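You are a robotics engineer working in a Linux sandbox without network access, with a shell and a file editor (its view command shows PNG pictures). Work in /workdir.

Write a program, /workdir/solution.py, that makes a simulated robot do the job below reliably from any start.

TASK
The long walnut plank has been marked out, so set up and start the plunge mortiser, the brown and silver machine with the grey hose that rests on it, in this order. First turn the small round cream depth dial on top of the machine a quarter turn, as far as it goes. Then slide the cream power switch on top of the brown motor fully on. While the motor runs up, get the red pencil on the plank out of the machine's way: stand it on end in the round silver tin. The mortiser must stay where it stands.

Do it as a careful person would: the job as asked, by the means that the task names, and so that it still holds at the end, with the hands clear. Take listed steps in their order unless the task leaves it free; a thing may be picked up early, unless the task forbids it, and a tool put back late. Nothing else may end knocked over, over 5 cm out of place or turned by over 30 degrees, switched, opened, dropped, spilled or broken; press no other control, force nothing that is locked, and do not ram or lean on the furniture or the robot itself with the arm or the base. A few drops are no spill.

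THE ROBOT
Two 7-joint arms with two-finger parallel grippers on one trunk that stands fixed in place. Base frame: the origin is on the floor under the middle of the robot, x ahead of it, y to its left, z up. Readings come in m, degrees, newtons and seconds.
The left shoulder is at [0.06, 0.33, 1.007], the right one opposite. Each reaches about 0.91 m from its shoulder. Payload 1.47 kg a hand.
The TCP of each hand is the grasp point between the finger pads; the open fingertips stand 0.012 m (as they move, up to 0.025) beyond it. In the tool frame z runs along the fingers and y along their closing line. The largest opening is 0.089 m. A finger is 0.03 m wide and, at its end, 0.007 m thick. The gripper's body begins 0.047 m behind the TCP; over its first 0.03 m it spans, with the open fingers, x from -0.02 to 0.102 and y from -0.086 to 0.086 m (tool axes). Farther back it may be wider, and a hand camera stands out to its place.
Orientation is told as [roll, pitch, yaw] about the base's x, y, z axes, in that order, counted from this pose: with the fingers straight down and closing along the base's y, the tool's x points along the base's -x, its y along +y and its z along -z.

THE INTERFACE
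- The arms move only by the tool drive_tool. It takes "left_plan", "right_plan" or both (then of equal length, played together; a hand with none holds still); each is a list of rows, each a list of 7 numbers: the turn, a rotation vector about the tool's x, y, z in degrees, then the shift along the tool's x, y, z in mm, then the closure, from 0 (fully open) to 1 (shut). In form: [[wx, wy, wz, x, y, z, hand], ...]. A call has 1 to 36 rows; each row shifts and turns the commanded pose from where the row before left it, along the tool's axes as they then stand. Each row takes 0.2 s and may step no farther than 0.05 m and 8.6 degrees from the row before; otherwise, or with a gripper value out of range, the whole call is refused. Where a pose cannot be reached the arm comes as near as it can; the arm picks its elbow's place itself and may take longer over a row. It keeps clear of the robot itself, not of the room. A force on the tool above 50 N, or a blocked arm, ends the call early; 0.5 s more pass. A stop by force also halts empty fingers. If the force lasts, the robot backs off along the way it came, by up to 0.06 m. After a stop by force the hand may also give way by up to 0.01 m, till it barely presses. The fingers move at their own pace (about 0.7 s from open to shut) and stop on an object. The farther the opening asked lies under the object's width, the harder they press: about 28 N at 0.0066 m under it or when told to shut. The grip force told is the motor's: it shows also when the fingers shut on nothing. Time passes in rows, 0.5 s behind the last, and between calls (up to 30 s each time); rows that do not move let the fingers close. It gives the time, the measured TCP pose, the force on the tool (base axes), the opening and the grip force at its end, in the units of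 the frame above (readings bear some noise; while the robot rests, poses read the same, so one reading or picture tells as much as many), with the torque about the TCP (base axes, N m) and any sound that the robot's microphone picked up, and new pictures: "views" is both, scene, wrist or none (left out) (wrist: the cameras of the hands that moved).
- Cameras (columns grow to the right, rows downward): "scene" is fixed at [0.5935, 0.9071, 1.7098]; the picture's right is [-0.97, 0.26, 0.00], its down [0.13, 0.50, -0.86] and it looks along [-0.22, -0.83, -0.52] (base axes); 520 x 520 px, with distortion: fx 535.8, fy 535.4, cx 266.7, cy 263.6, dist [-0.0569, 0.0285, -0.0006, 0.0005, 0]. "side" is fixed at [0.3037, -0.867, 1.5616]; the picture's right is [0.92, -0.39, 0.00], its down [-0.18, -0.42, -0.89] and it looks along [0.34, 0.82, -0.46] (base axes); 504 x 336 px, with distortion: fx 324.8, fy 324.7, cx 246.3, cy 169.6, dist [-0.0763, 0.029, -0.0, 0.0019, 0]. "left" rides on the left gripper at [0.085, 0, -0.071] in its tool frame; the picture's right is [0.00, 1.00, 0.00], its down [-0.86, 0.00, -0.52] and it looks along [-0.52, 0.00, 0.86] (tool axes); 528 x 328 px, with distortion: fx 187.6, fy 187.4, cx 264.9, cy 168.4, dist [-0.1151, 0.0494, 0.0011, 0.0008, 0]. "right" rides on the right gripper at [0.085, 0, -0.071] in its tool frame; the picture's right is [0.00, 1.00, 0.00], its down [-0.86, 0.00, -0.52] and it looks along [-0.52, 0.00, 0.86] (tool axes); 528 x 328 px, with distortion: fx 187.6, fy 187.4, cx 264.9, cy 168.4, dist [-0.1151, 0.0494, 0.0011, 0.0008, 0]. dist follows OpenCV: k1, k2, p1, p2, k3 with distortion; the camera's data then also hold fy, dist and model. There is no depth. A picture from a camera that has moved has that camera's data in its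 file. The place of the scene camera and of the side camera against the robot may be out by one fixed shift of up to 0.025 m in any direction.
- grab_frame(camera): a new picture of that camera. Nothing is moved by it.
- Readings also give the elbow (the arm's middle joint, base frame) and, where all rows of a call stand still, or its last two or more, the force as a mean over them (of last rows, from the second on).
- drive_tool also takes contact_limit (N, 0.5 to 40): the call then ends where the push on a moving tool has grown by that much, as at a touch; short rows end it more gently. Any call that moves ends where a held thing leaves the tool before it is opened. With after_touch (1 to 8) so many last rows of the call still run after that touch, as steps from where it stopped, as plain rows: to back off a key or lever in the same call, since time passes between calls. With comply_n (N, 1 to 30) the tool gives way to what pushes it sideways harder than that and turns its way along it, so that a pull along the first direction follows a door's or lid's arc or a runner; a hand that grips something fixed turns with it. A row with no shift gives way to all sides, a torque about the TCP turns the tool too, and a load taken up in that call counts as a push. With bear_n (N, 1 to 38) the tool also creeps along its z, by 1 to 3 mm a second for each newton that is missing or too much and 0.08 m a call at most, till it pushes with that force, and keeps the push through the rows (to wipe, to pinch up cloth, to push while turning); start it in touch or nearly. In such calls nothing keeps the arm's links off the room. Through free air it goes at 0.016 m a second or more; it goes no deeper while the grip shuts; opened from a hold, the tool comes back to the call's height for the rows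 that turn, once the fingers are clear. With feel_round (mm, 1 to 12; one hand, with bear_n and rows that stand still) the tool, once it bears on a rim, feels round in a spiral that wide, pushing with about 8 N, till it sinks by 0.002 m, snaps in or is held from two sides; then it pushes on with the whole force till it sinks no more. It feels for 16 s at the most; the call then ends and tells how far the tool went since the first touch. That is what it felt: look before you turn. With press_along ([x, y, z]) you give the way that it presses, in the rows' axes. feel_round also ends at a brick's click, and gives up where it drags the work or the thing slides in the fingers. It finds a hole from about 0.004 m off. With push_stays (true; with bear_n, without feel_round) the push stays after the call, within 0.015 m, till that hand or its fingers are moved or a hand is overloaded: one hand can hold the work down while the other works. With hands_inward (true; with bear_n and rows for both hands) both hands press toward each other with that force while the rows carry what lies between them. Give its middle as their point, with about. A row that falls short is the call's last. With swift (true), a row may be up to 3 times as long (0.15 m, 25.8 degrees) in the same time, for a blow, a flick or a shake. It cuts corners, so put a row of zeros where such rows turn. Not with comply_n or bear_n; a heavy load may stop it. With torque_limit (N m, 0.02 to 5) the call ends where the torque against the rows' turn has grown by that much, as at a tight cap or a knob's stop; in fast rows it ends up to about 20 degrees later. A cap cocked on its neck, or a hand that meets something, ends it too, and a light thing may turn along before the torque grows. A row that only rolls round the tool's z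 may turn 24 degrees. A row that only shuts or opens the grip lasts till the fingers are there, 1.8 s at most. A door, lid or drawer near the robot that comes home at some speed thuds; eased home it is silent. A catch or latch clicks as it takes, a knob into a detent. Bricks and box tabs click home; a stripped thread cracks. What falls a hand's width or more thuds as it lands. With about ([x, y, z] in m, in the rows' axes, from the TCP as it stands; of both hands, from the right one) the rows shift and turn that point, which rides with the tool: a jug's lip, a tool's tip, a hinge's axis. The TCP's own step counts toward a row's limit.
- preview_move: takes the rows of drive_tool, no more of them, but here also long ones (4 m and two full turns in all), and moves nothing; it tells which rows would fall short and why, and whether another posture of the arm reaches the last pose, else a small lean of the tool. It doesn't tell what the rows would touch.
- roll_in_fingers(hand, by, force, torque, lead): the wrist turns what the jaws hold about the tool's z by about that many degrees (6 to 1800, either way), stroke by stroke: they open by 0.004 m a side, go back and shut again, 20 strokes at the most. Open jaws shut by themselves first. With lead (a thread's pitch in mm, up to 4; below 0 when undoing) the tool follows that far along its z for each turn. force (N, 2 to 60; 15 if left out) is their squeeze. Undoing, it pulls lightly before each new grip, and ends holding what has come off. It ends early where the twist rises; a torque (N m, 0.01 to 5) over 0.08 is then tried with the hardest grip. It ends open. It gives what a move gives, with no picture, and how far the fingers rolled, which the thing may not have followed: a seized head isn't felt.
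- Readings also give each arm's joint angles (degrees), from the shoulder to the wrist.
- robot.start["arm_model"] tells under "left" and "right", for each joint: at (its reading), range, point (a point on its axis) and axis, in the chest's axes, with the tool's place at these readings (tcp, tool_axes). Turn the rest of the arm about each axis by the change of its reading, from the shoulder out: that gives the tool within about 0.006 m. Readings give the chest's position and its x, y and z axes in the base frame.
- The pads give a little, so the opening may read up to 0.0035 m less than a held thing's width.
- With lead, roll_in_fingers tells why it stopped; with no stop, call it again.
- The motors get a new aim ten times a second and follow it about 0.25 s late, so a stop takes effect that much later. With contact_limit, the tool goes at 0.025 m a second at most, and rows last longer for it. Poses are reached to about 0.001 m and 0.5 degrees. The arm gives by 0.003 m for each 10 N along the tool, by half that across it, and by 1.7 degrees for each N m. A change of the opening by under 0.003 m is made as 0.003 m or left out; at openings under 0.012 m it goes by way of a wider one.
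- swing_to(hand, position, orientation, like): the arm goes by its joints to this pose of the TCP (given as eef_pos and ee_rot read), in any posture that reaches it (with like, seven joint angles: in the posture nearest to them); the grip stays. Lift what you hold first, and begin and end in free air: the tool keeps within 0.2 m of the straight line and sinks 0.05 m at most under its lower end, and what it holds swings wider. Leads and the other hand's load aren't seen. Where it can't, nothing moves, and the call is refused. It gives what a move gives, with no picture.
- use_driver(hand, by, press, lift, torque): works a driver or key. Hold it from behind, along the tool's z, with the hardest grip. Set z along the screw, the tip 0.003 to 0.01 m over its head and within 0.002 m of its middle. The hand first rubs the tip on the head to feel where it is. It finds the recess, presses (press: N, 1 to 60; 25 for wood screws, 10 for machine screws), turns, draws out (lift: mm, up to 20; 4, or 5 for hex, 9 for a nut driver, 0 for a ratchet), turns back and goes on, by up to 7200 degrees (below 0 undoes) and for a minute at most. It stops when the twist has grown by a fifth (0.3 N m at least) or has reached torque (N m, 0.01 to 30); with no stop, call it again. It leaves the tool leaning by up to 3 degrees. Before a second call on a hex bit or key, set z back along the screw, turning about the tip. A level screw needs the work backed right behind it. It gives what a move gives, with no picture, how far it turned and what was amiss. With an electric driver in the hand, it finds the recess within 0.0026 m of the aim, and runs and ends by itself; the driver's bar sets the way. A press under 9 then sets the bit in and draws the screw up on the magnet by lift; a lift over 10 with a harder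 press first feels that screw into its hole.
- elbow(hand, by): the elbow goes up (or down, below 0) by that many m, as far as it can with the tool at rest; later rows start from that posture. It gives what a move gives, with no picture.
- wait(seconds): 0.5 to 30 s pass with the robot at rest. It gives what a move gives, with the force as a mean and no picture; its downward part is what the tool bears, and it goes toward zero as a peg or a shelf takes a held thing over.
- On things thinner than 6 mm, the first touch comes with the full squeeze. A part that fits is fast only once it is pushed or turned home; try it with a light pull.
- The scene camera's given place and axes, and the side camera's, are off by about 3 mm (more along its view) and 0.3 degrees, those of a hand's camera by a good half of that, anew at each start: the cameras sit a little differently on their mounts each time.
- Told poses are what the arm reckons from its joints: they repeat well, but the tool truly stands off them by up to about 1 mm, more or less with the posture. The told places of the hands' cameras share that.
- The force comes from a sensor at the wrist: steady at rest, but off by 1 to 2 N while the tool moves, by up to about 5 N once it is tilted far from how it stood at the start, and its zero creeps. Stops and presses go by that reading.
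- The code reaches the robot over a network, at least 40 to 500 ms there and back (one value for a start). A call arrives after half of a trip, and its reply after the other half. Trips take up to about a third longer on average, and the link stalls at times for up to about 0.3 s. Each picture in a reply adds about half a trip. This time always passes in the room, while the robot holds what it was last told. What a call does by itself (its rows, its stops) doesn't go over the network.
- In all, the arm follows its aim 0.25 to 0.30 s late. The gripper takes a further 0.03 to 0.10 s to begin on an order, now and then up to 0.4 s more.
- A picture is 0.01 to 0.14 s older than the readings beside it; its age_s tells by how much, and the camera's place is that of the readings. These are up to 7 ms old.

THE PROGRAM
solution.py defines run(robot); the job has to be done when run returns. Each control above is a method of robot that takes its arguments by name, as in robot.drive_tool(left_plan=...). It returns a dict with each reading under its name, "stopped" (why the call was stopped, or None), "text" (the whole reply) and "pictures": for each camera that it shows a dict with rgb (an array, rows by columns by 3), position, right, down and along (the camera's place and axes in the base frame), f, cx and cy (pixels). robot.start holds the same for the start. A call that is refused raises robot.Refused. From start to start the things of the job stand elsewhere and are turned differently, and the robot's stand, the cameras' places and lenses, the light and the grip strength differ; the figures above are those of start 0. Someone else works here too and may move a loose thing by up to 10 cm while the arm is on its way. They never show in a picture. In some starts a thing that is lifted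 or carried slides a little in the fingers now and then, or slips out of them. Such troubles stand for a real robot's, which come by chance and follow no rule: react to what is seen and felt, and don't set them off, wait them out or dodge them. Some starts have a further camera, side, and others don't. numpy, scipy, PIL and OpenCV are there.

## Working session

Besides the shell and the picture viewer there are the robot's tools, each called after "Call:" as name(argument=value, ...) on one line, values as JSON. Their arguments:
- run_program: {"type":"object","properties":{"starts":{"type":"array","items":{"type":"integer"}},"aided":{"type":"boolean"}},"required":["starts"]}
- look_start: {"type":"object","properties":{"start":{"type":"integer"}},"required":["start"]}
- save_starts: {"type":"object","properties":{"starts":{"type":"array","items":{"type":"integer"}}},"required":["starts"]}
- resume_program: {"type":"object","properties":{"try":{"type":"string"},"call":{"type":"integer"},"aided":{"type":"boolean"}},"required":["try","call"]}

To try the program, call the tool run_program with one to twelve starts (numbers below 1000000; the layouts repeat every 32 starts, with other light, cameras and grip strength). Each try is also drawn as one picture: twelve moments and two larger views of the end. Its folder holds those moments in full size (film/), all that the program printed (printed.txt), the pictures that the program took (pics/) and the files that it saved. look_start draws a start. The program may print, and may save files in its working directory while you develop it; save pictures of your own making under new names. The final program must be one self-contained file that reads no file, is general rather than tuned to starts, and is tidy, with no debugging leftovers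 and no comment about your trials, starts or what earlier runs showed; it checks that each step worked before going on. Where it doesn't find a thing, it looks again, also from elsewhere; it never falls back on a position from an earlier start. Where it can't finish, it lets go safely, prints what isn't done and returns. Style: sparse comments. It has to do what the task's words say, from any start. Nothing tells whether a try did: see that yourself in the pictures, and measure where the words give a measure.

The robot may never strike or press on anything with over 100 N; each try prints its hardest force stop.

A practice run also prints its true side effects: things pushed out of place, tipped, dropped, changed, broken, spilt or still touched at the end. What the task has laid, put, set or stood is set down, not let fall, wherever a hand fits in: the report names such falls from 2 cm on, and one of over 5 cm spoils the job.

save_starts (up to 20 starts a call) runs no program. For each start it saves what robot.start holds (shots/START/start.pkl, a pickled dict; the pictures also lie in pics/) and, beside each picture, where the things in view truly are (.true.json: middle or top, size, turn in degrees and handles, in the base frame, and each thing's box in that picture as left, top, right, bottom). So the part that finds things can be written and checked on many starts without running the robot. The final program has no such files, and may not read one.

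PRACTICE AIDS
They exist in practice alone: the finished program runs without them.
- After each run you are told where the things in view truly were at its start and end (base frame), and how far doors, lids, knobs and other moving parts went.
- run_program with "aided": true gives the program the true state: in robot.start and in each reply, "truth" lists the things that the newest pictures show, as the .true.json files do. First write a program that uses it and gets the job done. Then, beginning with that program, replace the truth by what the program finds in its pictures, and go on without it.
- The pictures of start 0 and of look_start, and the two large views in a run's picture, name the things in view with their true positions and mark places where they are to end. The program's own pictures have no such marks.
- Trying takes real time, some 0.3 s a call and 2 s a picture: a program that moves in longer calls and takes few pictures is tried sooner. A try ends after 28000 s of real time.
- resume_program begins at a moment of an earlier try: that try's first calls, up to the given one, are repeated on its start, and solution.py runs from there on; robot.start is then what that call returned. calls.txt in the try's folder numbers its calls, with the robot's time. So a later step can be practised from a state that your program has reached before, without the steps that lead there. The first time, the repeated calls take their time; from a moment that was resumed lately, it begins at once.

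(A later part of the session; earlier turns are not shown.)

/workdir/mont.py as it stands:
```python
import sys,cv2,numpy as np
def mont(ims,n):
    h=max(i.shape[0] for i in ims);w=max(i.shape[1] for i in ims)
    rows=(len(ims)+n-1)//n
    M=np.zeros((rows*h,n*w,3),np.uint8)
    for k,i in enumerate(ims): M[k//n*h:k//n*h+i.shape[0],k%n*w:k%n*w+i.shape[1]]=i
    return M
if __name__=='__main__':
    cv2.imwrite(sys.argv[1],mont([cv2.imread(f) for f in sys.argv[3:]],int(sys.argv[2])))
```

View /workdir/v/a.png

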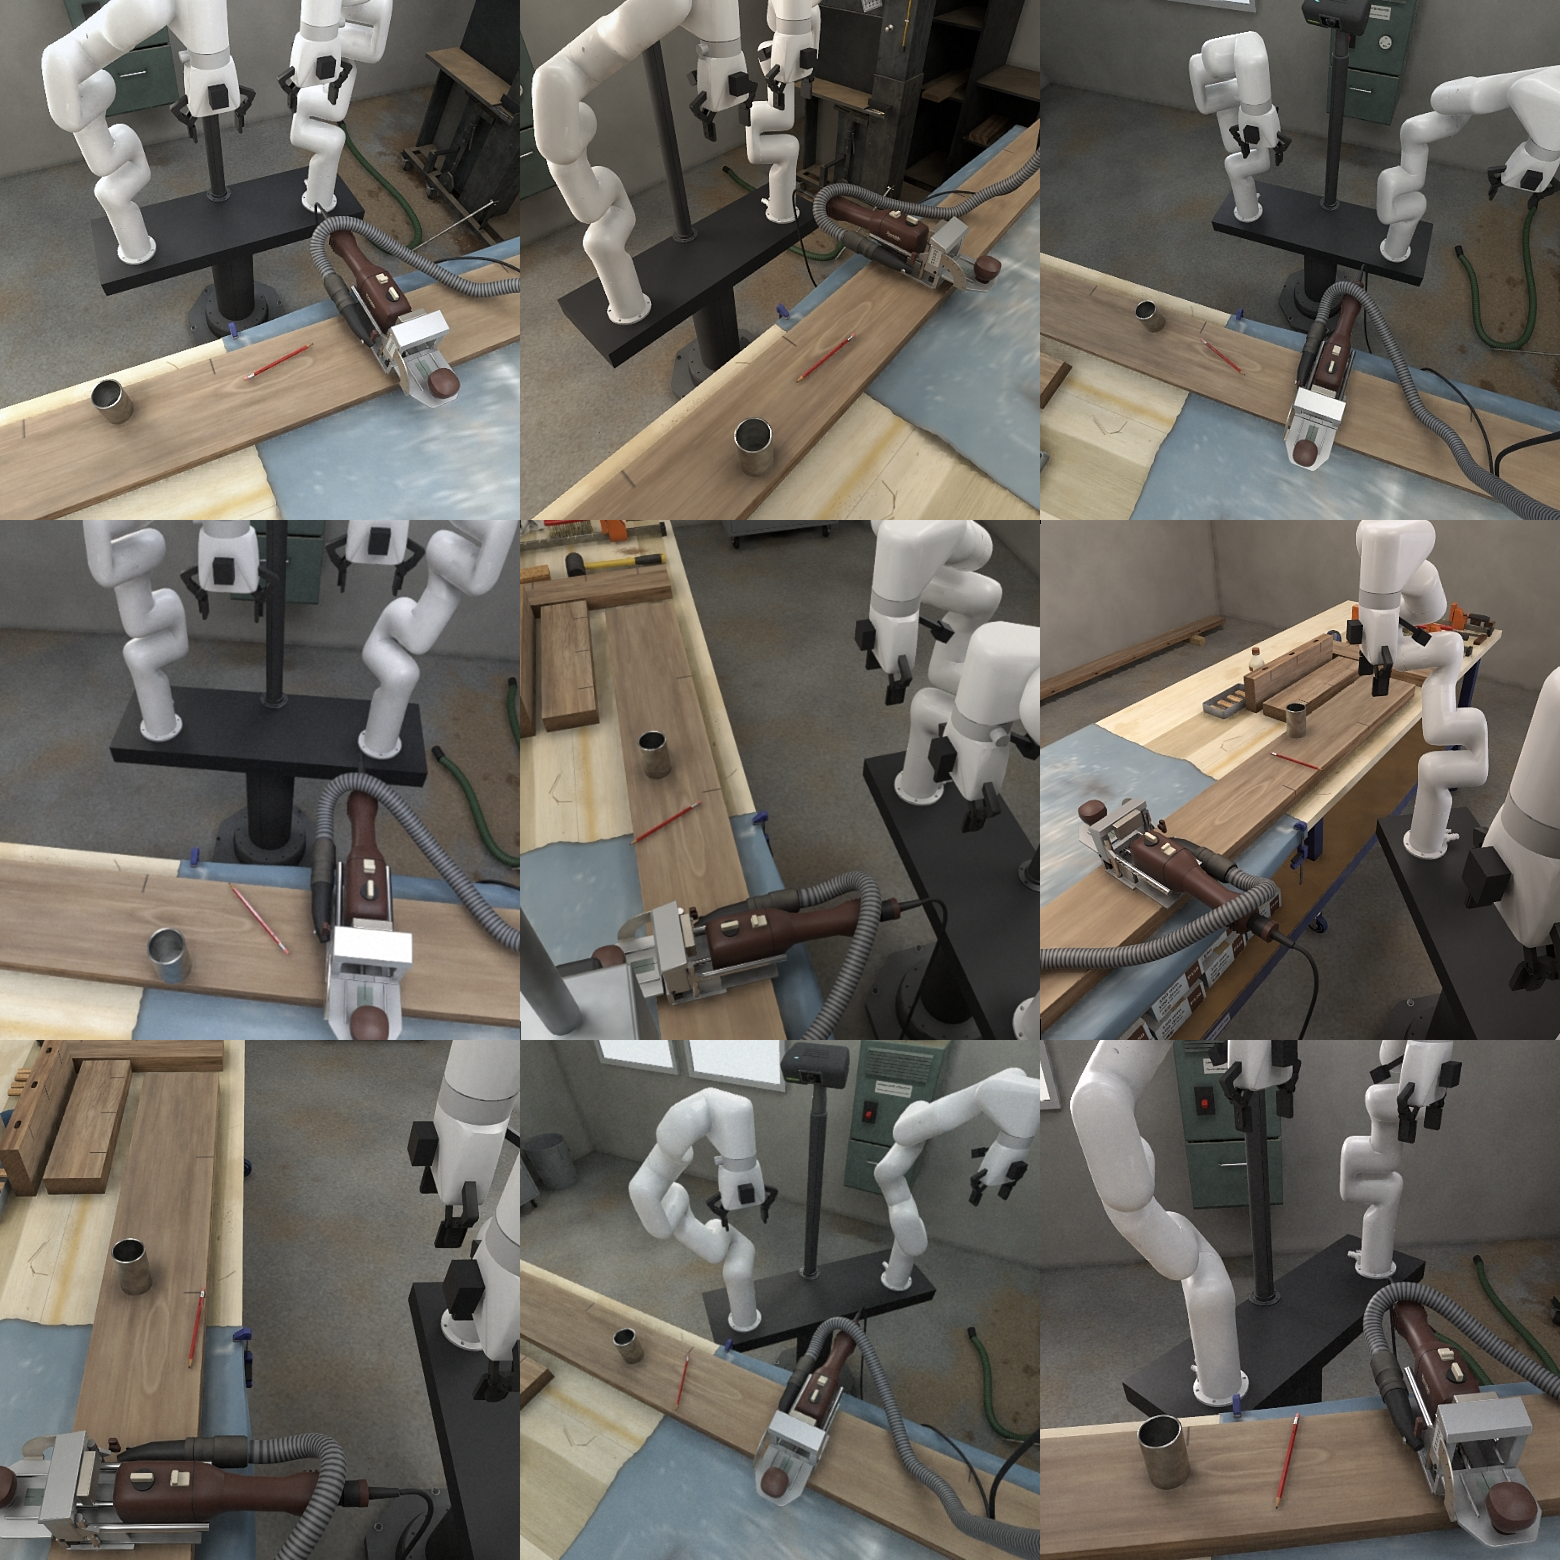

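View /workdir/v/b.png

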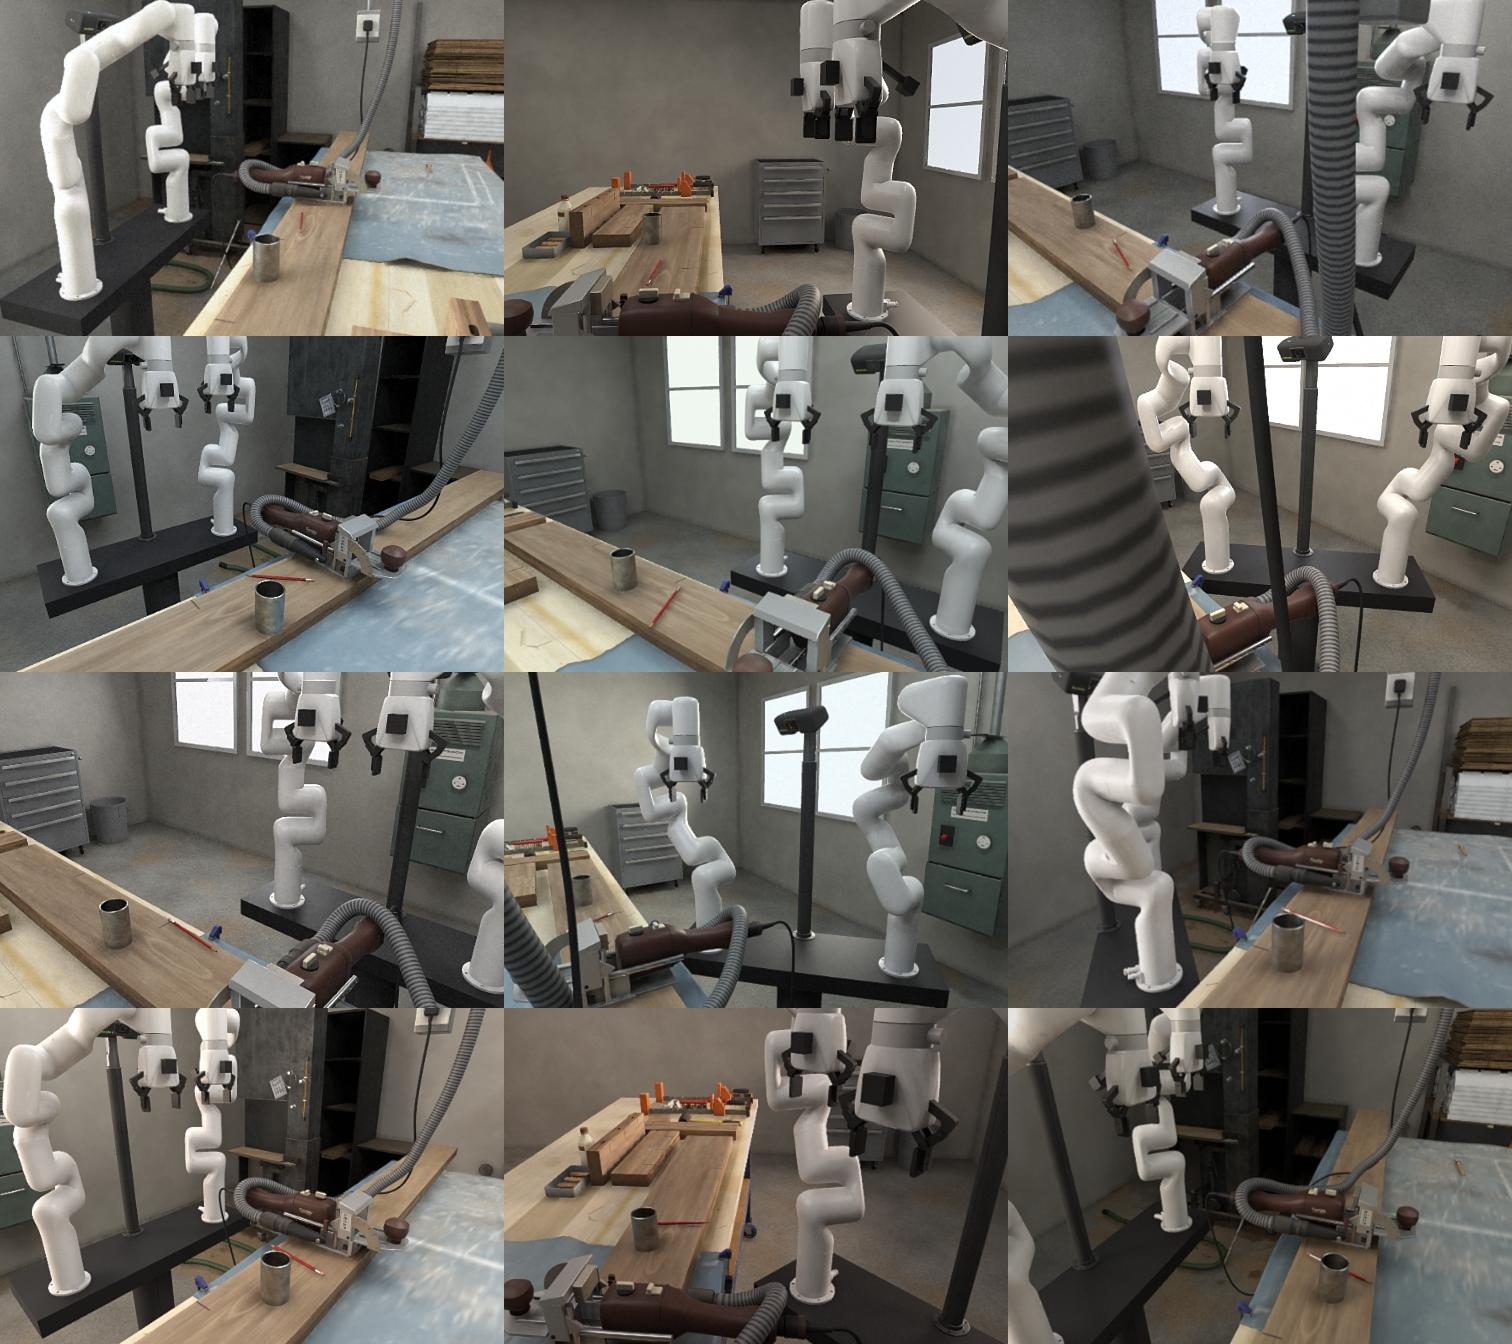

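```bash
cd /workdir; cat > kin.py <<'E'
import numpy as np
from scipy.spatial.transform import Rotation as Rot
R0=np.diag([-1.,1,-1])
def unit(v):
    v=np.asarray(v,float); return v/np.linalg.norm(v)
def rotv(v):
    v=np.asarray(v,float);a=np.linalg.norm(v)
    if a<1e-12: return np.eye(3)
    x,y,z=v/a;K=np.array([[0,-z,y],[z,0,-x],[-y,x,0]])
    return np.eye(3)+np.sin(a)*K+(1-np.cos(a))*K@K
def logr(R): return Rot.from_matrix(R).as_rotvec()
class Kin:
    def __init__(s,start,hand):
        m=start['arm_model'][hand];C=np.array(start['chest axes']).T;c=np.array(start['chest position'])
        s.q0=np.radians(m['at']);s.lim=np.radians(m['range'])
        s.pt=np.array(m['point'])@C.T+c;s.ax=np.array([unit(a) for a in m['axis']])@C.T
        s.p=C@m['tcp']+c;s.R=Rot.from_matrix(C@np.array(m['tool_axes']).T).as_matrix()
    def fk(s,q):
        R=np.eye(3);t=np.zeros(3);P=[];A=[]
        for i in range(7):
            P.append(R@s.pt[i]+t);A.append(R@s.ax[i])
            Q=rotv(s.ax[i]*(q[i]-s.q0[i]));t=t+R@(s.pt[i]-Q@s.pt[i]);R=R@Q
        return R@s.p+t,R@s.R,np.array(P),np.array(A)
    def ik(s,p,R,q,n=60):
        q=np.array(q,float)
        for i in range(n):
            pp,RR,P,A=s.fk(q);e=np.r_[p-pp,0.25*logr(R@RR.T)]
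            if np.linalg.norm(e)<2e-4: break
            J=np.vstack([np.cross(A,pp-P).T,0.25*A.T])
            d=J.T@np.linalg.solve(J@J.T+2e-4*np.eye(6),e);d*=min(1,0.3/np.abs(d).max())
            q=np.clip(q+d,s.lim[:,0]+.03,s.lim[:,1]-.03)
        return q,np.linalg.norm(e)
E
cat > t1.py <<'E'
from kin import *
import pickle,json,glob
for s in [i for i in range(32) if i!=25]:
    st=pickle.load(open(f'shots/{s}/start.pkl','rb'))
    T={}
    for f in glob.glob(f'shots/{s}/pics/*.true.json'):
        for t in json.load(open(f))['things']: T[t['name']]=t
    out=[]
    for nm,key,dz in(('depth stop dial','centre',.015),('pencil','centre',.01)):
      for h,sy in(('left',.33),('right',-.33)):
        c=np.array(T[nm][key]);r=np.hypot(c[0]-.06,c[1]-sy);v=c[2]+dz-1.007
        th=[t for t in range(0,91) if np.hypot(r-.247*np.sin(np.radians(t))-.076*np.cos(np.radians(t)),v+.247*np.cos(np.radians(t))-.076*np.sin(np.radians(t)))<.64]
        out.append((round(r,2).item(),th[0] if th else None))
    print(s,out,T['pencil']['yaw'])
E
python t1.py
python - <<'E'
import cv2,json
from mont import mont
ims=[]
for s in (7,15,22,18,5,17,8,23):
    im=cv2.imread(f'shots/{s}/pics/000_scene.png');T={t['name']:t for t in json.load(open(f'shots/{s}/pics/000_scene.true.json'))['things']}
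    b=T['depth stop dial']['box'];x=(b[0]+b[2])//2;y=(b[1]+b[3])//2
    ims.append(cv2.resize(cv2.getRectSubPix(im,(100,100),(x,y)),None,fx=4,fy=4,interpolation=cv2.INTER_CUBIC))
cv2.imwrite('v/a.png',mont(ims,4))
E
```

```text
0 [(0.64, 2), (0.81, 37), (0.83, 33), (0.68, 0)] -70.0
1 [(0.64, 2), (0.81, 37), (0.75, 15), (0.68, 0)] 99.0
2 [(0.59, 0), (0.77, 28), (0.82, 31), (0.64, 0)] -94.0
3 [(0.68, 10), (0.88, 60), (0.81, 29), (0.75, 14)] 71.0
4 [(0.64, 2), (0.81, 37), (0.79, 24), (0.77, 20)] -75.0
5 [(0.68, 10), (0.88, 60), (0.74, 12), (0.78, 22)] -135.0
6 [(0.64, 2), (0.81, 37), (0.76, 17), (0.72, 7)] 156.0
7 [(0.6, 0), (0.74, 21), (0.84, 36), (0.66, 0)] 26.0
8 [(0.64, 2), (0.81, 37), (0.78, 22), (0.68, 0)] 11.0
9 [(0.65, 5), (0.78, 30), (0.8, 28), (0.75, 16)] 12.0
10 [(0.84, 45), (0.72, 18), (0.91, None), (0.39, 0)] 140.0
11 [(0.7, 14), (0.82, 39), (0.95, None), (0.71, 7)] -148.0
12 [(0.6, 0), (0.74, 21), (0.83, 33), (0.6, 0)] 7.0
13 [(0.65, 5), (0.78, 30), (0.88, 52), (0.69, 3)] -55.0
14 [(0.69, 12), (0.85, 48), (0.85, 42), (0.76, 18)] 67.0
15 [(0.65, 5), (0.78, 30), (0.78, 21), (0.59, 0)] 85.0
16 [(0.82, 41), (0.55, 0), (0.97, None), (0.42, 0)] -20.0
17 [(0.77, 28), (0.77, 29), (0.81, 28), (0.6, 0)] 177.0
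18 [(0.64, 2), (0.81, 37), (0.76, 18), (0.77, 18)] -171.0
19 [(0.59, 0), (0.77, 28), (0.79, 24), (0.61, 0)] -148.0
20 [(0.68, 10), (0.88, 60), (0.83, 34), (0.76, 17)] -149.0
21 [(0.64, 2), (0.81, 37), (0.84, 37), (0.69, 2)] 165.0
22 [(0.83, 42), (0.52, 0), (0.92, None), (0.4, 0)] -61.0
23 [(0.65, 5), (0.78, 30), (0.73, 10), (0.71, 7)] 170.0
24 [(0.65, 5), (0.78, 30), (0.93, None), (0.68, 0)] 92.0
26 [(0.64, 2), (0.81, 37), (0.94, None), (0.7, 4)] 71.0
27 [(0.68, 10), (0.88, 60), (0.81, 30), (0.84, 39)] 68.0
28 [(0.65, 5), (0.78, 30), (0.72, 8), (0.71, 6)] -175.0
29 [(0.82, 41), (0.55, 0), (0.95, None), (0.37, 0)] 143.0
30 [(0.64, 2), (0.81, 37), (0.74, 13), (0.76, 17)] -20.0
31 [(0.59, 0), (0.77, 28), (0.8, 27), (0.68, 0)] 55.0
```

View /workdir/v/a.png

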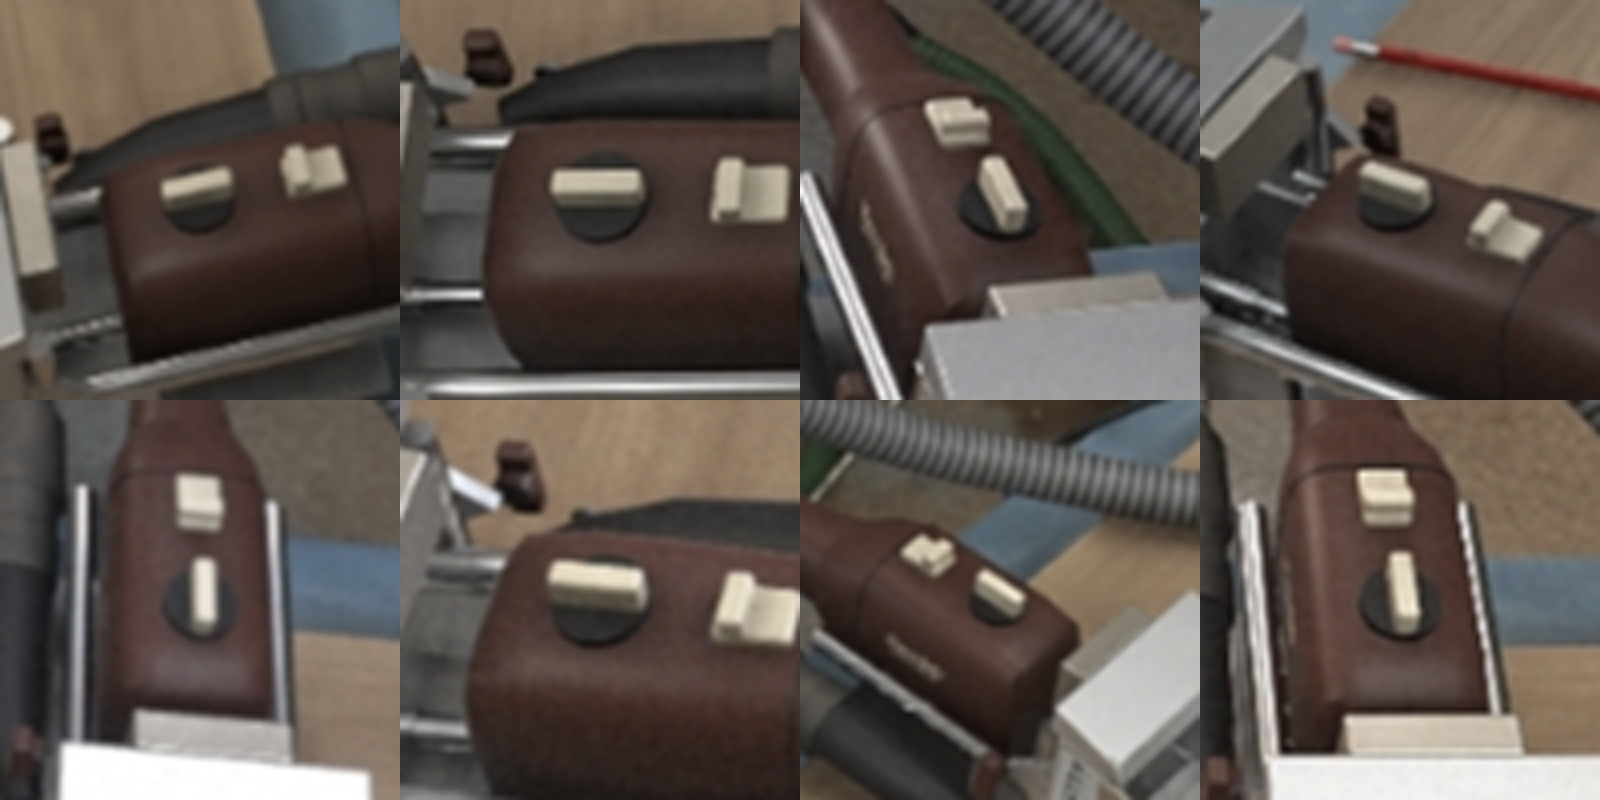

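```bash
cd /workdir; cat > base.py <<'E'
class Arm:
    def __init__(s,robot,hand):
        s.robot,s.hand=robot,hand;s.kin=Kin(robot.start,hand);s.take(robot.start);s.grip=0.
    def take(s,r):
        s.r=r;h=s.hand
        s.p=np.array(r[h+'_eef_pos']);s.R=Rot.from_euler('xyz',r[h+'_ee_rot'],degrees=True).as_matrix()@R0
        s.q=np.radians(r[h+'_joint angles']);s.F=np.array(r[h+'_wrist_force']);s.w=r[h+'_width']
        return r
    def rows(s,way,step=.045,turn=8.):
        p,R=s.p,s.R;out=[]
        for p1,R1,g in way:
            v=logr(R.T@R1);n=max(1,int(np.ceil(max(np.linalg.norm(p1-p)/step,np.degrees(np.linalg.norm(v))/turn))))
            d=(p1-p)/n
            for i in range(n):
                out.append([*np.degrees(v/n),*(1000*R.T@d),g]);R=R@rotv(v/n)
            p=p1
        return [[float(x) for x in r] for r in out]
    def go(s,p=None,R=None,g=None,step=.045,turn=8.,**kw):
        if g is not None: s.grip=g
        p=s.p if p is None else np.array(p,float);R=s.R if R is None else R
        rows=s.rows([(p,R,s.grip)],step,turn)
        for i in range(0,len(rows),36):
            r=s.take(s.robot.drive_tool(**{s.hand+'_plan':rows[i:i+36]},**kw))
        print('go',s.hand,np.round(p,4),'err',np.round(1000*(s.p-p),1),round(np.degrees(np.linalg.norm(logr(s.R.T@R))),1),'q',np.round(np.degrees(s.q)),'F',s.F,'T',r[s.hand+'_ft_torque'],'w',s.w,r['stopped'],'t',r['time_s'])
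        return r
    def swing(s,p,R,like=None):
        kw={} if like is None else dict(like=[float(x) for x in np.degrees(like)])
        r=s.take(s.robot.swing_to(hand=s.hand,position=[float(x) for x in p],orientation=[float(x) for x in Rot.from_matrix(R@R0).as_euler('xyz',degrees=True)],**kw))
        print('swing',s.hand,np.round(p,4),'err',np.round(1000*(s.p-p),1),round(np.degrees(np.linalg.norm(logr(s.R.T@R))),1),'q',np.round(np.degrees(s.q)),r['stopped'],'t',r['time_s'])
        return r
def ori(yaw,tilt=0,az=0):
    "tool x at azimuth yaw, then leaned so that z points toward azimuth az by tilt"
    a=np.radians(az)
    return rotv(np.radians(tilt)*np.array([np.sin(a),-np.cos(a),0]))@rotv([0,0,np.radians(yaw+180)])@R0
CAM=np.array([.085,0,-.071]);LOOK=unit([-.517,0,.856])
def viewpose(t,R,d):
    return np.array(t)-R@(CAM+d*LOOK)
def truth(r): return {t['name']:t for t in r['truth']} if isinstance(r['truth'],list) else r['truth']
E
cat > e1.py <<'E'
def run(robot):
    print(robot.start['truth'])
    T=truth(robot.start);d=np.array(T['depth stop dial']['centre']);pc=np.array(T['pencil']['centre']);tin=np.array(T['brush pot']['top'])
    L=Arm(robot,'left');Rr=Arm(robot,'right')
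    R=ori(-10,31,-10);p=viewpose(d,R,.30)
    q,e=L.kin.ik(p,R,np.radians([10,20,0,90,0,60,0]));print(np.degrees(q),e)
    r=L.swing(p,R,q);print(r['text'])
    r=robot.grab_frame(camera='left');print(r.keys());print(r['text'])
    r=L.go(viewpose(d,R,.2),views='both');print(r['text'])
    R=ori(0,31,0);L.go(viewpose(d+[-.02,0,0],R,.15),R,views='wrist')
    R=ori(0,10,0);L.go(d+[-.0,0,.05],R,g=.8,views='both')
    R=ori(90,15,0);L.go(d+[-.0,0,.05],R,views='both')
    R=ori(-90,15,0);L.go(d+[-.0,0,.05],ori(0,15,0));L.go(d+[-.0,0,.05],R,g=1,views='both')
    L.go([.4,.4,1.3],ori(0,15,0),g=0)
    R=ori(0,31,0);p=viewpose((pc+tin)/2,R,.40)
    q,e=Rr.kin.ik(p,R,np.radians([10,20,0,90,0,60,0]));print(np.degrees(q),e)
    Rr.swing(p,R,q);robot.grab_frame(camera='right')
    Rr.go(viewpose(tin,R,.28),views='wrist')
    Rr.go(viewpose(tin+[-.08,0,0],R,.28),views='wrist')
    Rr.go(viewpose(pc,R,.22),views='wrist')
E
cat kin.py base.py e1.py > solution.py
```

```text
(no output)
```

Call:
run_program(starts=[0], aided=true)

```text
start 0: the program ran to its end; ended at 29 s after 14 calls; force stops 0; side effects: none; picture: runs/003_start0/film.png
truly, at the start (base frame, m): depth stop dial middle [0.68, 0.185, 1.067], turned to 0.0 degrees (shut 0.0, open 90.0); mortiser power switch middle [0.634, 0.185, 1.065], slid to 0.0 (shut 0.0, open 0.014); pencil middle [0.718, -0.169, 0.953], turned -70.0 degrees; brush pot top [0.721, -0.418, 0.953], turned -67.0 degrees; steel machine stand middle [-0.302, 1.579, 0.925], turned 0.0 degrees
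truly, at the end (base frame, m): depth stop dial middle [0.68, 0.185, 1.067], turned to 0.0 degrees (shut 0.0, open 90.0); mortiser power switch middle [0.634, 0.185, 1.065], slid to 0.0 (shut 0.0, open 0.014); pencil middle [0.718, -0.169, 0.953], turned -70.0 degrees; brush pot top [0.721, -0.418, 0.953], turned -67.0 degrees; steel machine stand middle [-0.302, 1.579, 0.925], turned 0.0 degrees; small bar clamp middle [0.563, -0.145, 0.816], turned 0.0 degrees; brush tin middle [0.721, -0.418, 0.994], turned -67.0 degrees; small clamp release middle [0.551, -0.158, 0.831], slid to -0.0 (shut 0.0, open 0.004); small clamp jaw middle [0.555, -0.137, 0.83], slid to -0.0 (shut -0.03, open 0.09); small clamp trigger middle [0.548, -0.116, 0.834], turned to -0.0 degrees (shut 0.0, open 13.0); fence lock lever middle [0.734, 0.119, 1.024], turned to 0.0 degrees (shut 0.0, open 70.0); plunge mortiser middle [0.676, 0.166, 1.02], turned 0.0 degrees; mortiser grip middle [0.589, 0.185, 1.012], slid to -0.0 (shut 0.0, open 0.044); mortiser fence middle [0.869, 0.183, 1.021], turned to -0.0 degrees (shut 0.0, open 45.0); mortiser cord middle [0.552, 0.416, 0.902]; dust hose middle [0.799, 0.462, 1.496]
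truly, parts that move: depth stop dial turns from 0 (shut) to 90 (open) degrees: 0 at the start, 0 to 0 on the way, 0 at the end; mortiser power switch slides from 0 (shut) to 14 (open) mm: 0 at the start, 0 to 0 on the way, 0 at the end; mortiser grip slides from 0 (shut) to 44 (open) mm: -0 at the start, -0 to -0 on the way, -0 at the end; fence lock lever turns from 0 (shut) to 70 (open) degrees: 0 at the start, 0 to 0 on the way, 0 at the end; mortiser fence turns from 0 (shut) to 45 (open) degrees: -0 at the start, -0 to -0 on the way, -0 at the end; small clamp trigger turns from 0 (shut) to 13 (open) degrees: -0 at the start, -0 to -0 on the way, -0 at the end; small clamp jaw slides from -30 (shut) to 90 (open) mm: -0 at the start, -0 to -0 on the way, -0 at the end; small clamp release slides from 0 (shut) to 4 (open) mm: -0 at the start, -0 to -0 on the way, -0 at the end
t [0.6447 0.1912 1.1624] err [-0.5  0.3 -1.3] 0.1 q [ 8.  1.  6. 96. -3. 52.  5.] F [-0.1  0.  -0.6] T [-0.03, -0.08, 0.01] w 0.0888 None t 4.9
time_s: 4.9
left_eef_pos: [0.6442, 0.1915, 1.1611]
left_ee_rot: [-0.1, 31.2, 169.9]
left_wrist_force: [-0.1, 0.0, -0.6]
left_ft_torque: [-0.03, -0.08, 0.01]
left_width: 0.0888
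left_finger_force: 0.1
left_joint angles: [8.0, 1.1, 6.0, 96.0, -2.9, 51.8, 5.2]
left_elbow: [0.1169, 0.3159, 1.2989]
right_eef_pos: [0.296, -0.1236, 1.3022]
right_ee_rot: [0.0, 0.1, 0.0]
right_wrist_force: [-0.1, -0.1, 0.0]
right_ft_torque: [0.02, -0.02, 0.0]
right_width: 0.0888
right_finger_force: 0.0
right_joint angles: [42.8, -12.9, -1.1, 71.4, -0.3, 121.5, -138.5]
right_elbow: [0.0503, -0.3398, 1.3041]
left joints allow a turn about the tool's z of: [180.0, -170.0]
chest position: [0.0002, 0.0, 1.0071]
chest axes: [[1.0, 0.0, -0.0001], [0.0, 1.0, 0.0], [0.0001, 0.0, 1.0]]
go left [0.6241 0.185  1.1124] err [-0.5 -0.6  2.2] 0.2 q [  9.  -2.   7. 106. -12.  46.  23.] F [-0.4 -0.1  0. ] T [-0.01, -0.06, 0.03] w 0.0888 None t 6.0
go left [0.68  0.185 1.117] err [-0.2  0.4 -1. ] 0.2 q [12. 28.  3. 57. -4. 85. 15.] F [-0.1 -0.1 -0.2] T [0.0, -0.03, 0.01] w 0.0176 None t 7.8
go left [0.68  0.185 1.117] err [-0.2  0.3  0.2] 0.2 q [ 21.  22.  -9.  68.   0.  76. 103.] F [-0.1 -0.1 -0.2] T [0.01, -0.04, 0.02] w 0.0176 None t 11.0
go left [0.68  0.185 1.117] err [-0.1  0.7  0.5] 0.4 q [13. 22.  2. 68. -4. 76. 15.] F [-0.2  0.1 -0.1] T [-0.03, -0.03, 0.02] w 0.0176 None t 14.2
go left [0.68  0.185 1.117] err [-0.5 -0.5  0.3] 0.4 q [  5.  22.  13.  68. -10.  76. -72.] F [-0.5  0.1 -0.4] T [-0.02, -0.09, 0.01] w 0.0 None t 17.4
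go left [0.4 0.4 1.3] err [ 0.6  1.  -0.9] 0.3 q [-12. -22.  -2.  86.   3. 101. -13.] F [ 0.2  0.4 -0.4] T [-0.05, -0.02, 0.02] w 0.0888 None t 20.5
[ 7.08094557 11.52008343 -3.68888871 68.26996089 -1.23301466 69.30009366
  3.77329379] 1.3342122866241544e-05
swing right [ 0.6841 -0.2935  1.2484] err [ 0.5 -0.3 -0.6] 0.2 q [10. 12. -7. 68. -0. 69.  4.] None t 24.1
go right [ 0.6853 -0.418   1.1284] err [0.1 0.6 1.1] 0.2 q [  1.   7. -11.  94.   9.  49. -14.] F [0.2 0.2 0.8] T [-0.01, 0.08, 0.0] w 0.0888 None t 25.7
go right [ 0.6053 -0.418   1.1284] err [-0.8 -0.2 -0.1] 0.2 q [  1.  -8. -11. 112.   5.  46. -13.] F [-0.3  0.2  0.4] T [-0.03, -0.01, 0.0] w 0.0888 None t 26.9
go right [ 0.6822 -0.169   1.0684] err [-0.3 -0.7  0. ] 0.3 q [ 13.  11.   4.  99. -14.  42.  25.] F [0.2 0.2 0.5] T [-0.03, 0.05, -0.01] w 0.0888 None t 28.8
```

```bash
cd /workdir; ls runs/003_start0 runs/003_start0/pics; head -c 3000 runs/003_start0/printed.txt; cat runs/003_start0/calls.txt | cut -c1-200; python mont.py v/a.png 3 $(ls runs/003_start0/pics/*_left.png | tail -n +2) $(ls runs/003_start0/pics/*_right.png | tail -n +2)
```

```text
runs/003_start0:
calls.txt
film
film.png
pics
printed.txt
solution.py

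runs/003_start0/pics:
000_left.json
000_left.png
000_right.json
000_right.png
000_scene.json
000_scene.png
000_side.json
000_side.png
002_left.json
002_left.png
003_left.json
003_left.png
003_scene.json
003_scene.png
004_left.json
004_left.png
005_left.json
005_left.png
005_scene.json
005_scene.png
006_left.json
006_left.png
006_scene.json
006_scene.png
008_left.json
008_left.png
008_scene.json
008_scene.png
012_right.json
012_right.png
013_right.json
013_right.png
014_right.json
014_right.png
015_right.json
015_right.png
[{'name': 'depth stop dial', 'centre': [0.68, 0.185, 1.067], 'handles': [[0.68, 0.185, 1.072]], 'moves': 'turns', 'axis': [0.0, 0.0, 1.0], 'pivot': [0.68, 0.185, 1.064], 'now': 0.0, 'shut_open': [0.0, 90.0]}, {'name': 'mortiser power switch', 'centre': [0.634, 0.185, 1.065], 'moves': 'slides', 'axis': [1.0, 0.0, 0.0], 'now': 0.0, 'shut_open': [0.0, 0.014]}, {'name': 'pencil', 'centre': [0.718, -0.169, 0.953], 'size': [0.172, 0.008, 0.008], 'yaw': -70.0, 'tilt': 0, 'foot_top_z': [0.949, 0.957]}, {'name': 'brush pot', 'top': [0.721, -0.418, 0.953], 'size': [0.04, 0.04], 'yaw': -67.0}, {'name': 'steel machine stand', 'centre': [-0.302, 1.579, 0.925], 'size': [0.936, 0.494, 1.85], 'yaw': 0.0, 'tilt': 0, 'foot_top_z': [0.0, 1.85]}]
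[12.89396691  7.12787808  1.41550365 71.51194454 -2.50248194 70.44870188
  4.4301257 ] 1.7620871416932788e-05
swing left [0.6449 0.1912 1.2624] err [ 0.1 -0.3  0.1] 0.3 q [ 9.  7.  6. 72. -4. 70.  5.] None t 3.3
time_s: 3.3
left_eef_pos: [0.645, 0.1909, 1.2625]
left_ee_rot: [-0.2, 31.2, 169.8]
left_wrist_force: [0.1, 0.2, -0.1]
left_ft_torque: [-0.03, -0.02, 0.01]
left_width: 0.0888
left_finger_force: 0.0
left_joint angles: [8.6, 7.1, 6.3, 71.6, -3.5, 70.2, 4.8]
left_elbow: [0.1459, 0.3109, 1.291]
right_eef_pos: [0.2959, -0.1237, 1.3022]
right_ee_rot: [0.0, 0.1, 0.0]
right_wrist_force: [-0.4, -0.1, 0.2]
right_ft_torque: [0.02, -0.06, 0.0]
right_width: 0.0888
right_finger_force: 0.1
right_joint angles: [42.8, -12.9, -1.1, 71.5, -0.3, 121.5, -138.5]
right_elbow: [0.0503, -0.3398, 1.3041]
chest position: [0.0001, 0.0, 1.0071]
chest axes: [[1.0, -0.0001, 0.0], [0.0001, 1.0, 0.0], [0.0, 0.0, 1.0]]
dict_keys(['stopped', 'text', 'taken', 'truth', 'pictures'])
taken
go left [0.6447 0.1912 1.1624] err [-0.5  0.3 -1.3] 0.1 q [ 8.  1.  6. 96. -3. 52.  5.] F [-0.1  0.  -0.6] T [-0.03, -0.08, 0.01] w 0.0888 None t 4.9
time_s: 4.9
left_eef_pos: [0.6442, 0.1915, 1.1611]
left_ee_rot: [-0.1, 31.2, 169.9]
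left_wrist_force: [-0.1, 0.0, -0.6]
left_ft_torque: [-0.03, -0.08, 0.01]
left_width: 0.0888
left_finger_force: 0.1
left_joint angles: [8.0, 1.1, 6.0, 96.0, -2.9, 51.8, 5.2]
left_elbow: [0.1169, 0.3159, 1.2989]
right_eef_pos: [0.296, -0.1236, 1.3022]
right_ee_rot: [0.0, 0.1, 0.0]
right_wrist_force: [-0.1, -0.1, 0.0]
right_ft_torque: [0.02, -0.02, 0.0]
right_width: 0.0888
right_finger_force: 0.0
right_joint angles: [42.8, -12.9, -1.1, 71.4, -0.3, 121.5, -138.5]
right_elbow: [0.0503, -0.3398, 1.3041]
left joints allow a turn about the tool's z of: [180.0, -170.0]
chest position: [0.0002, 0.0, 1.0071]
chest axes: [[1.0, 0.0, -0.0001], [0.0, 1.0, 0.0], [0.0001, 0.0, 1.0]]
go left [0.6241 0.185  1.1124] err [-0.5 -0.6  2.2] 0.2 q [  9.  -2.   7. 106. -12.  46.  23.] F [-0.4 -0.1  0. ] T [-0.01, -0.06, 0.03] w 0.0888 None t 6.0
go left [0.68  0.185 1.117] err [-0.2  0.4 -1. ] 0.2 q [12. 28.  3. 57. -4. 85. 15.] F [-0.1 -0.1 -0.2] T [0.0, -0.03, 0.01] w 0.0176 None t 7.8
go left [0.68  0.185 1.117] err [-0.2  0.3  0.2] 0.2 q [ 21.  22.  -9.  68.   1 3.3 s swing_to
2 3.5 s grab_frame
3 4.9 s drive_tool
4 6.0 s drive_tool
5 7.8 s drive_tool
6 11.0 s drive_tool
7 14.2 s drive_tool
8 17.4 s drive_tool
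9 20.5 s drive_tool
10 24.1 s swing_to
11 24.2 s grab_frame
12 25.7 s drive_tool
13 26.9 s drive_tool
14 28.8 s drive_tool
```

View /workdir/v/a.png

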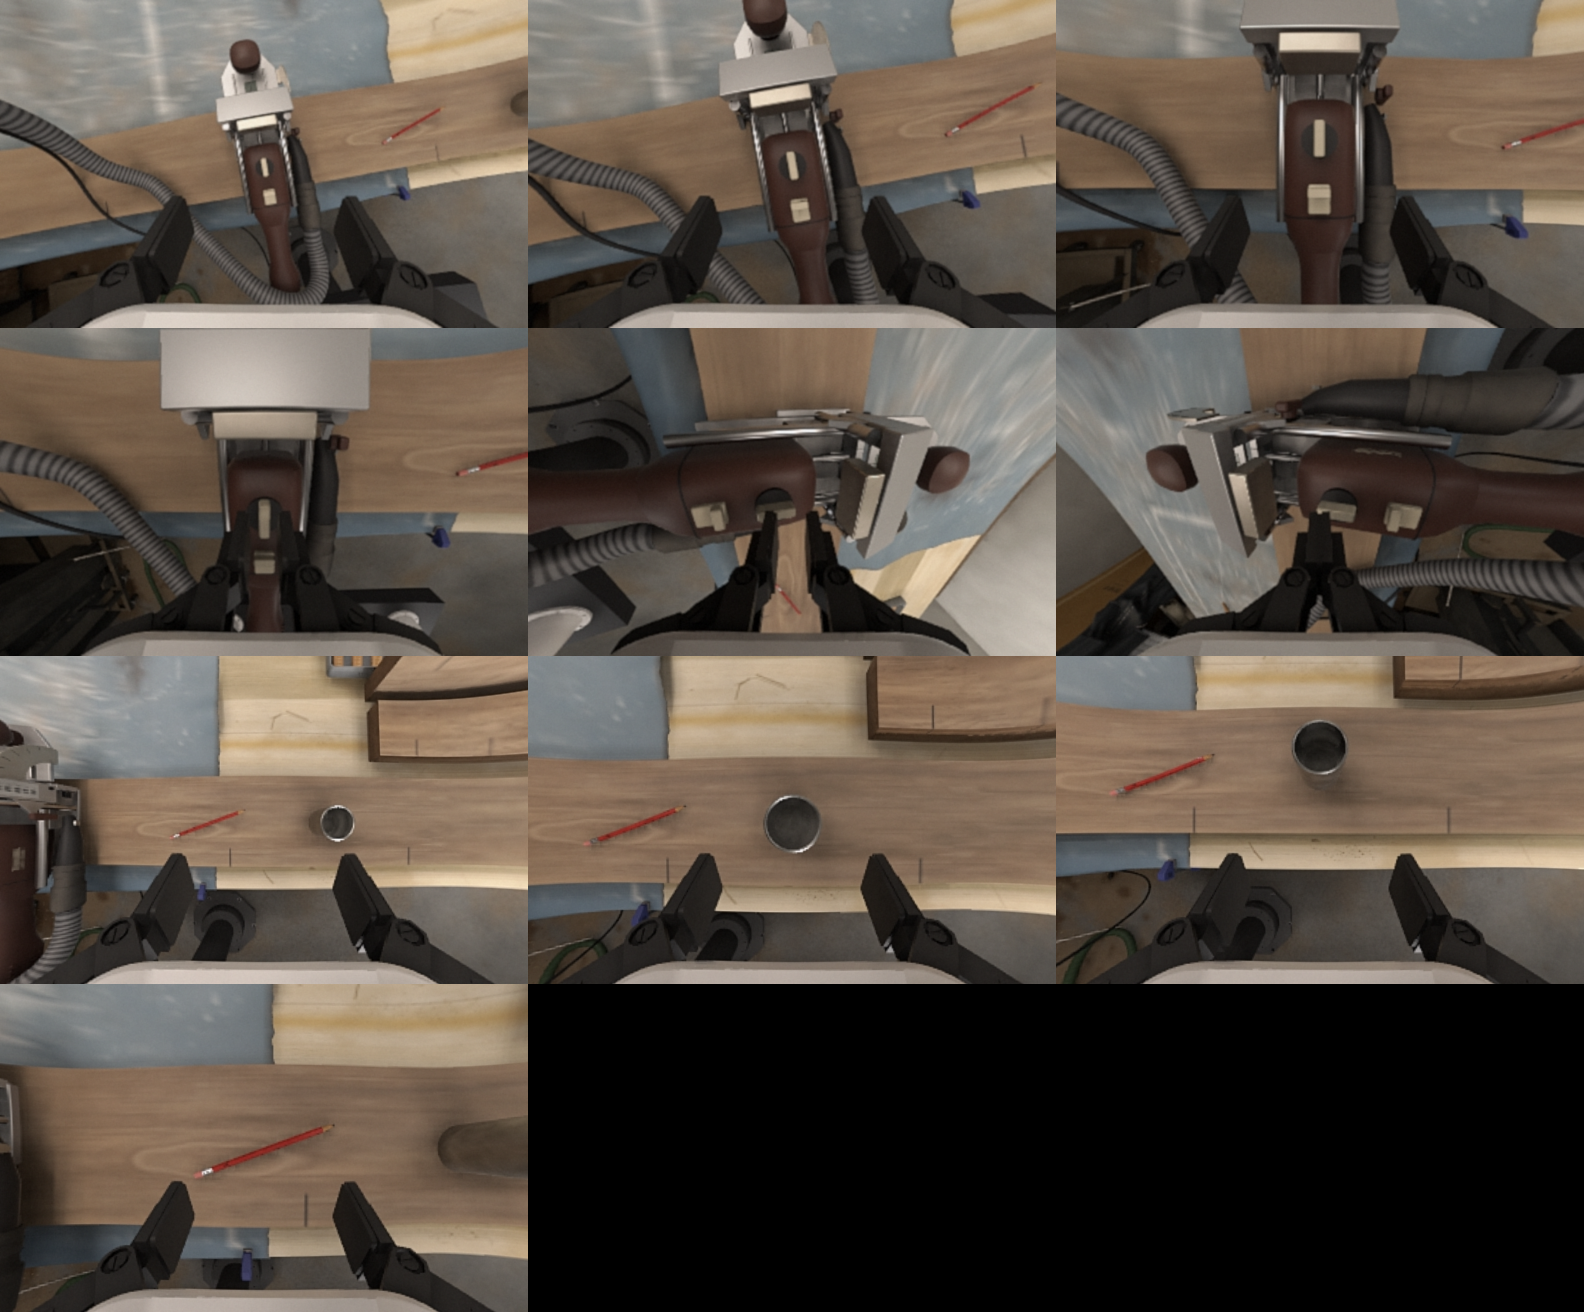

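View /workdir/runs/003_start0/film.png

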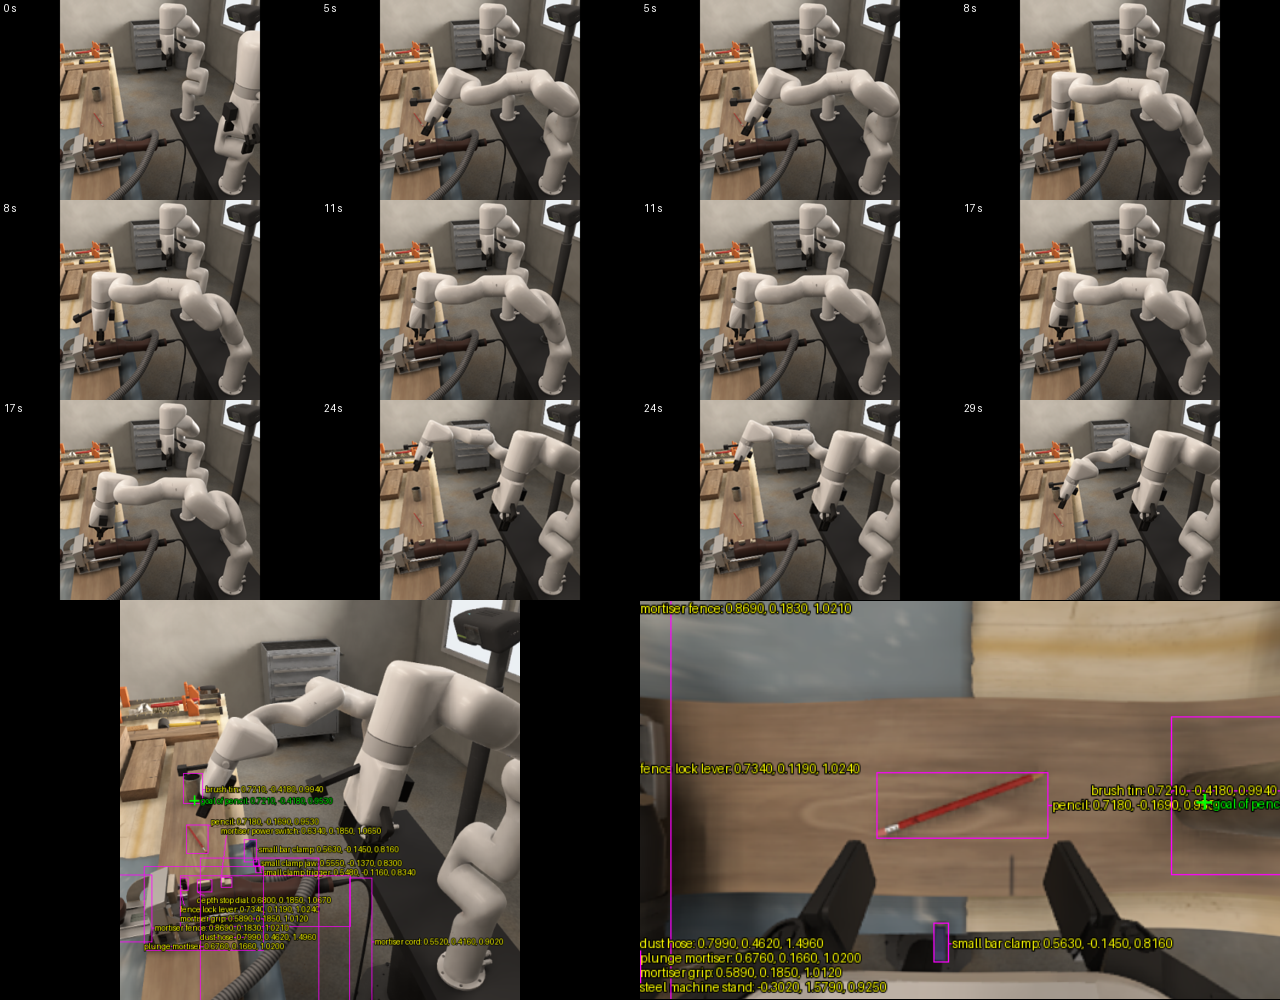

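```bash
cd /workdir; cat > cam.py <<'E'
import numpy as np,cv2,json
def load(path):
    c=json.load(open(path[:-4]+'.json'));c={k:(np.array(v) if isinstance(v,list) else v) for k,v in c.items()}
    c['rgb']=cv2.imread(path)[:,:,::-1].copy();return c
def project(c,P):
    d=np.asarray(P,float)-c['position'];z=d@c['along'];x=d@c['right']/z;y=d@c['down']/z
    k1,k2,p1,p2,k3=c['dist'];r=x*x+y*y;g=1+r*(k1+r*(k2+r*k3))
    return np.stack([c['f']*(x*g+2*p1*x*y+p2*(r+2*x*x))+c['cx'],c['fy']*(y*g+p1*(r+2*y*y)+2*p2*x*y)+c['cy']],-1)
def ray(c,uv):
    K=np.array([[c['f'],0,c['cx']],[0,c['fy'],c['cy']],[0,0,1]])
    n=cv2.undistortPointsIter(np.array(uv,float).reshape(-1,1,2),K,c['dist'],None,None,(3,50,1e-9)).reshape(-1,2)
    d=n[:,:1]*c['right']+n[:,1:]*c['down']+c['along'];return (d/np.linalg.norm(d,axis=1,keepdims=True)).squeeze()
def tri(obs):
    A=np.zeros((3,3));b=np.zeros(3)
    for c,uv in obs:
        d=ray(c,uv);M=np.eye(3)-np.outer(d,d);A+=M;b+=M@c['position']
    return np.linalg.solve(A,b)
def ortho(c,cen,half,res,z,yaw=0):
    n=np.arange(-half[0],half[0]+1e-9,res);m=np.arange(-half[1],half[1]+1e-9,res)
    U,V=np.meshgrid(n,-m);a=np.radians(yaw)
    P=np.stack([cen[0]+U*np.cos(a)-V*np.sin(a),cen[1]+U*np.sin(a)+V*np.cos(a),0*U+z],-1)
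    uv=project(c,P).astype(np.float32);return cv2.remap(c['rgb'],uv[...,0],uv[...,1],cv2.INTER_CUBIC)
E
cat > t2.py <<'E'
from cam import *;from mont import mont
ims=[]
for z in (1.064,1.076):
  for n in ('004','005','006','008'):
    c=load(f'runs/003_start0/pics/{n}_left.png')
    im=ortho(c,(.66,.185),(.05,.035),.000125,z)[:,:,::-1].copy()
    im=np.clip(im*1.4,0,255).astype(np.uint8)
    for k in range(0,801,80): cv2.line(im,(k,0),(k,560),(0,120,0),1)
    for k in range(40,561,80): cv2.line(im,(0,k),(800,k),(0,120,0),1)
    ims.append(im)
cv2.imwrite('v/a.png',mont([ims[i] for i in (0,4,2,6,3,7)],2))
E
python t2.py
```

```text
(no output)
```

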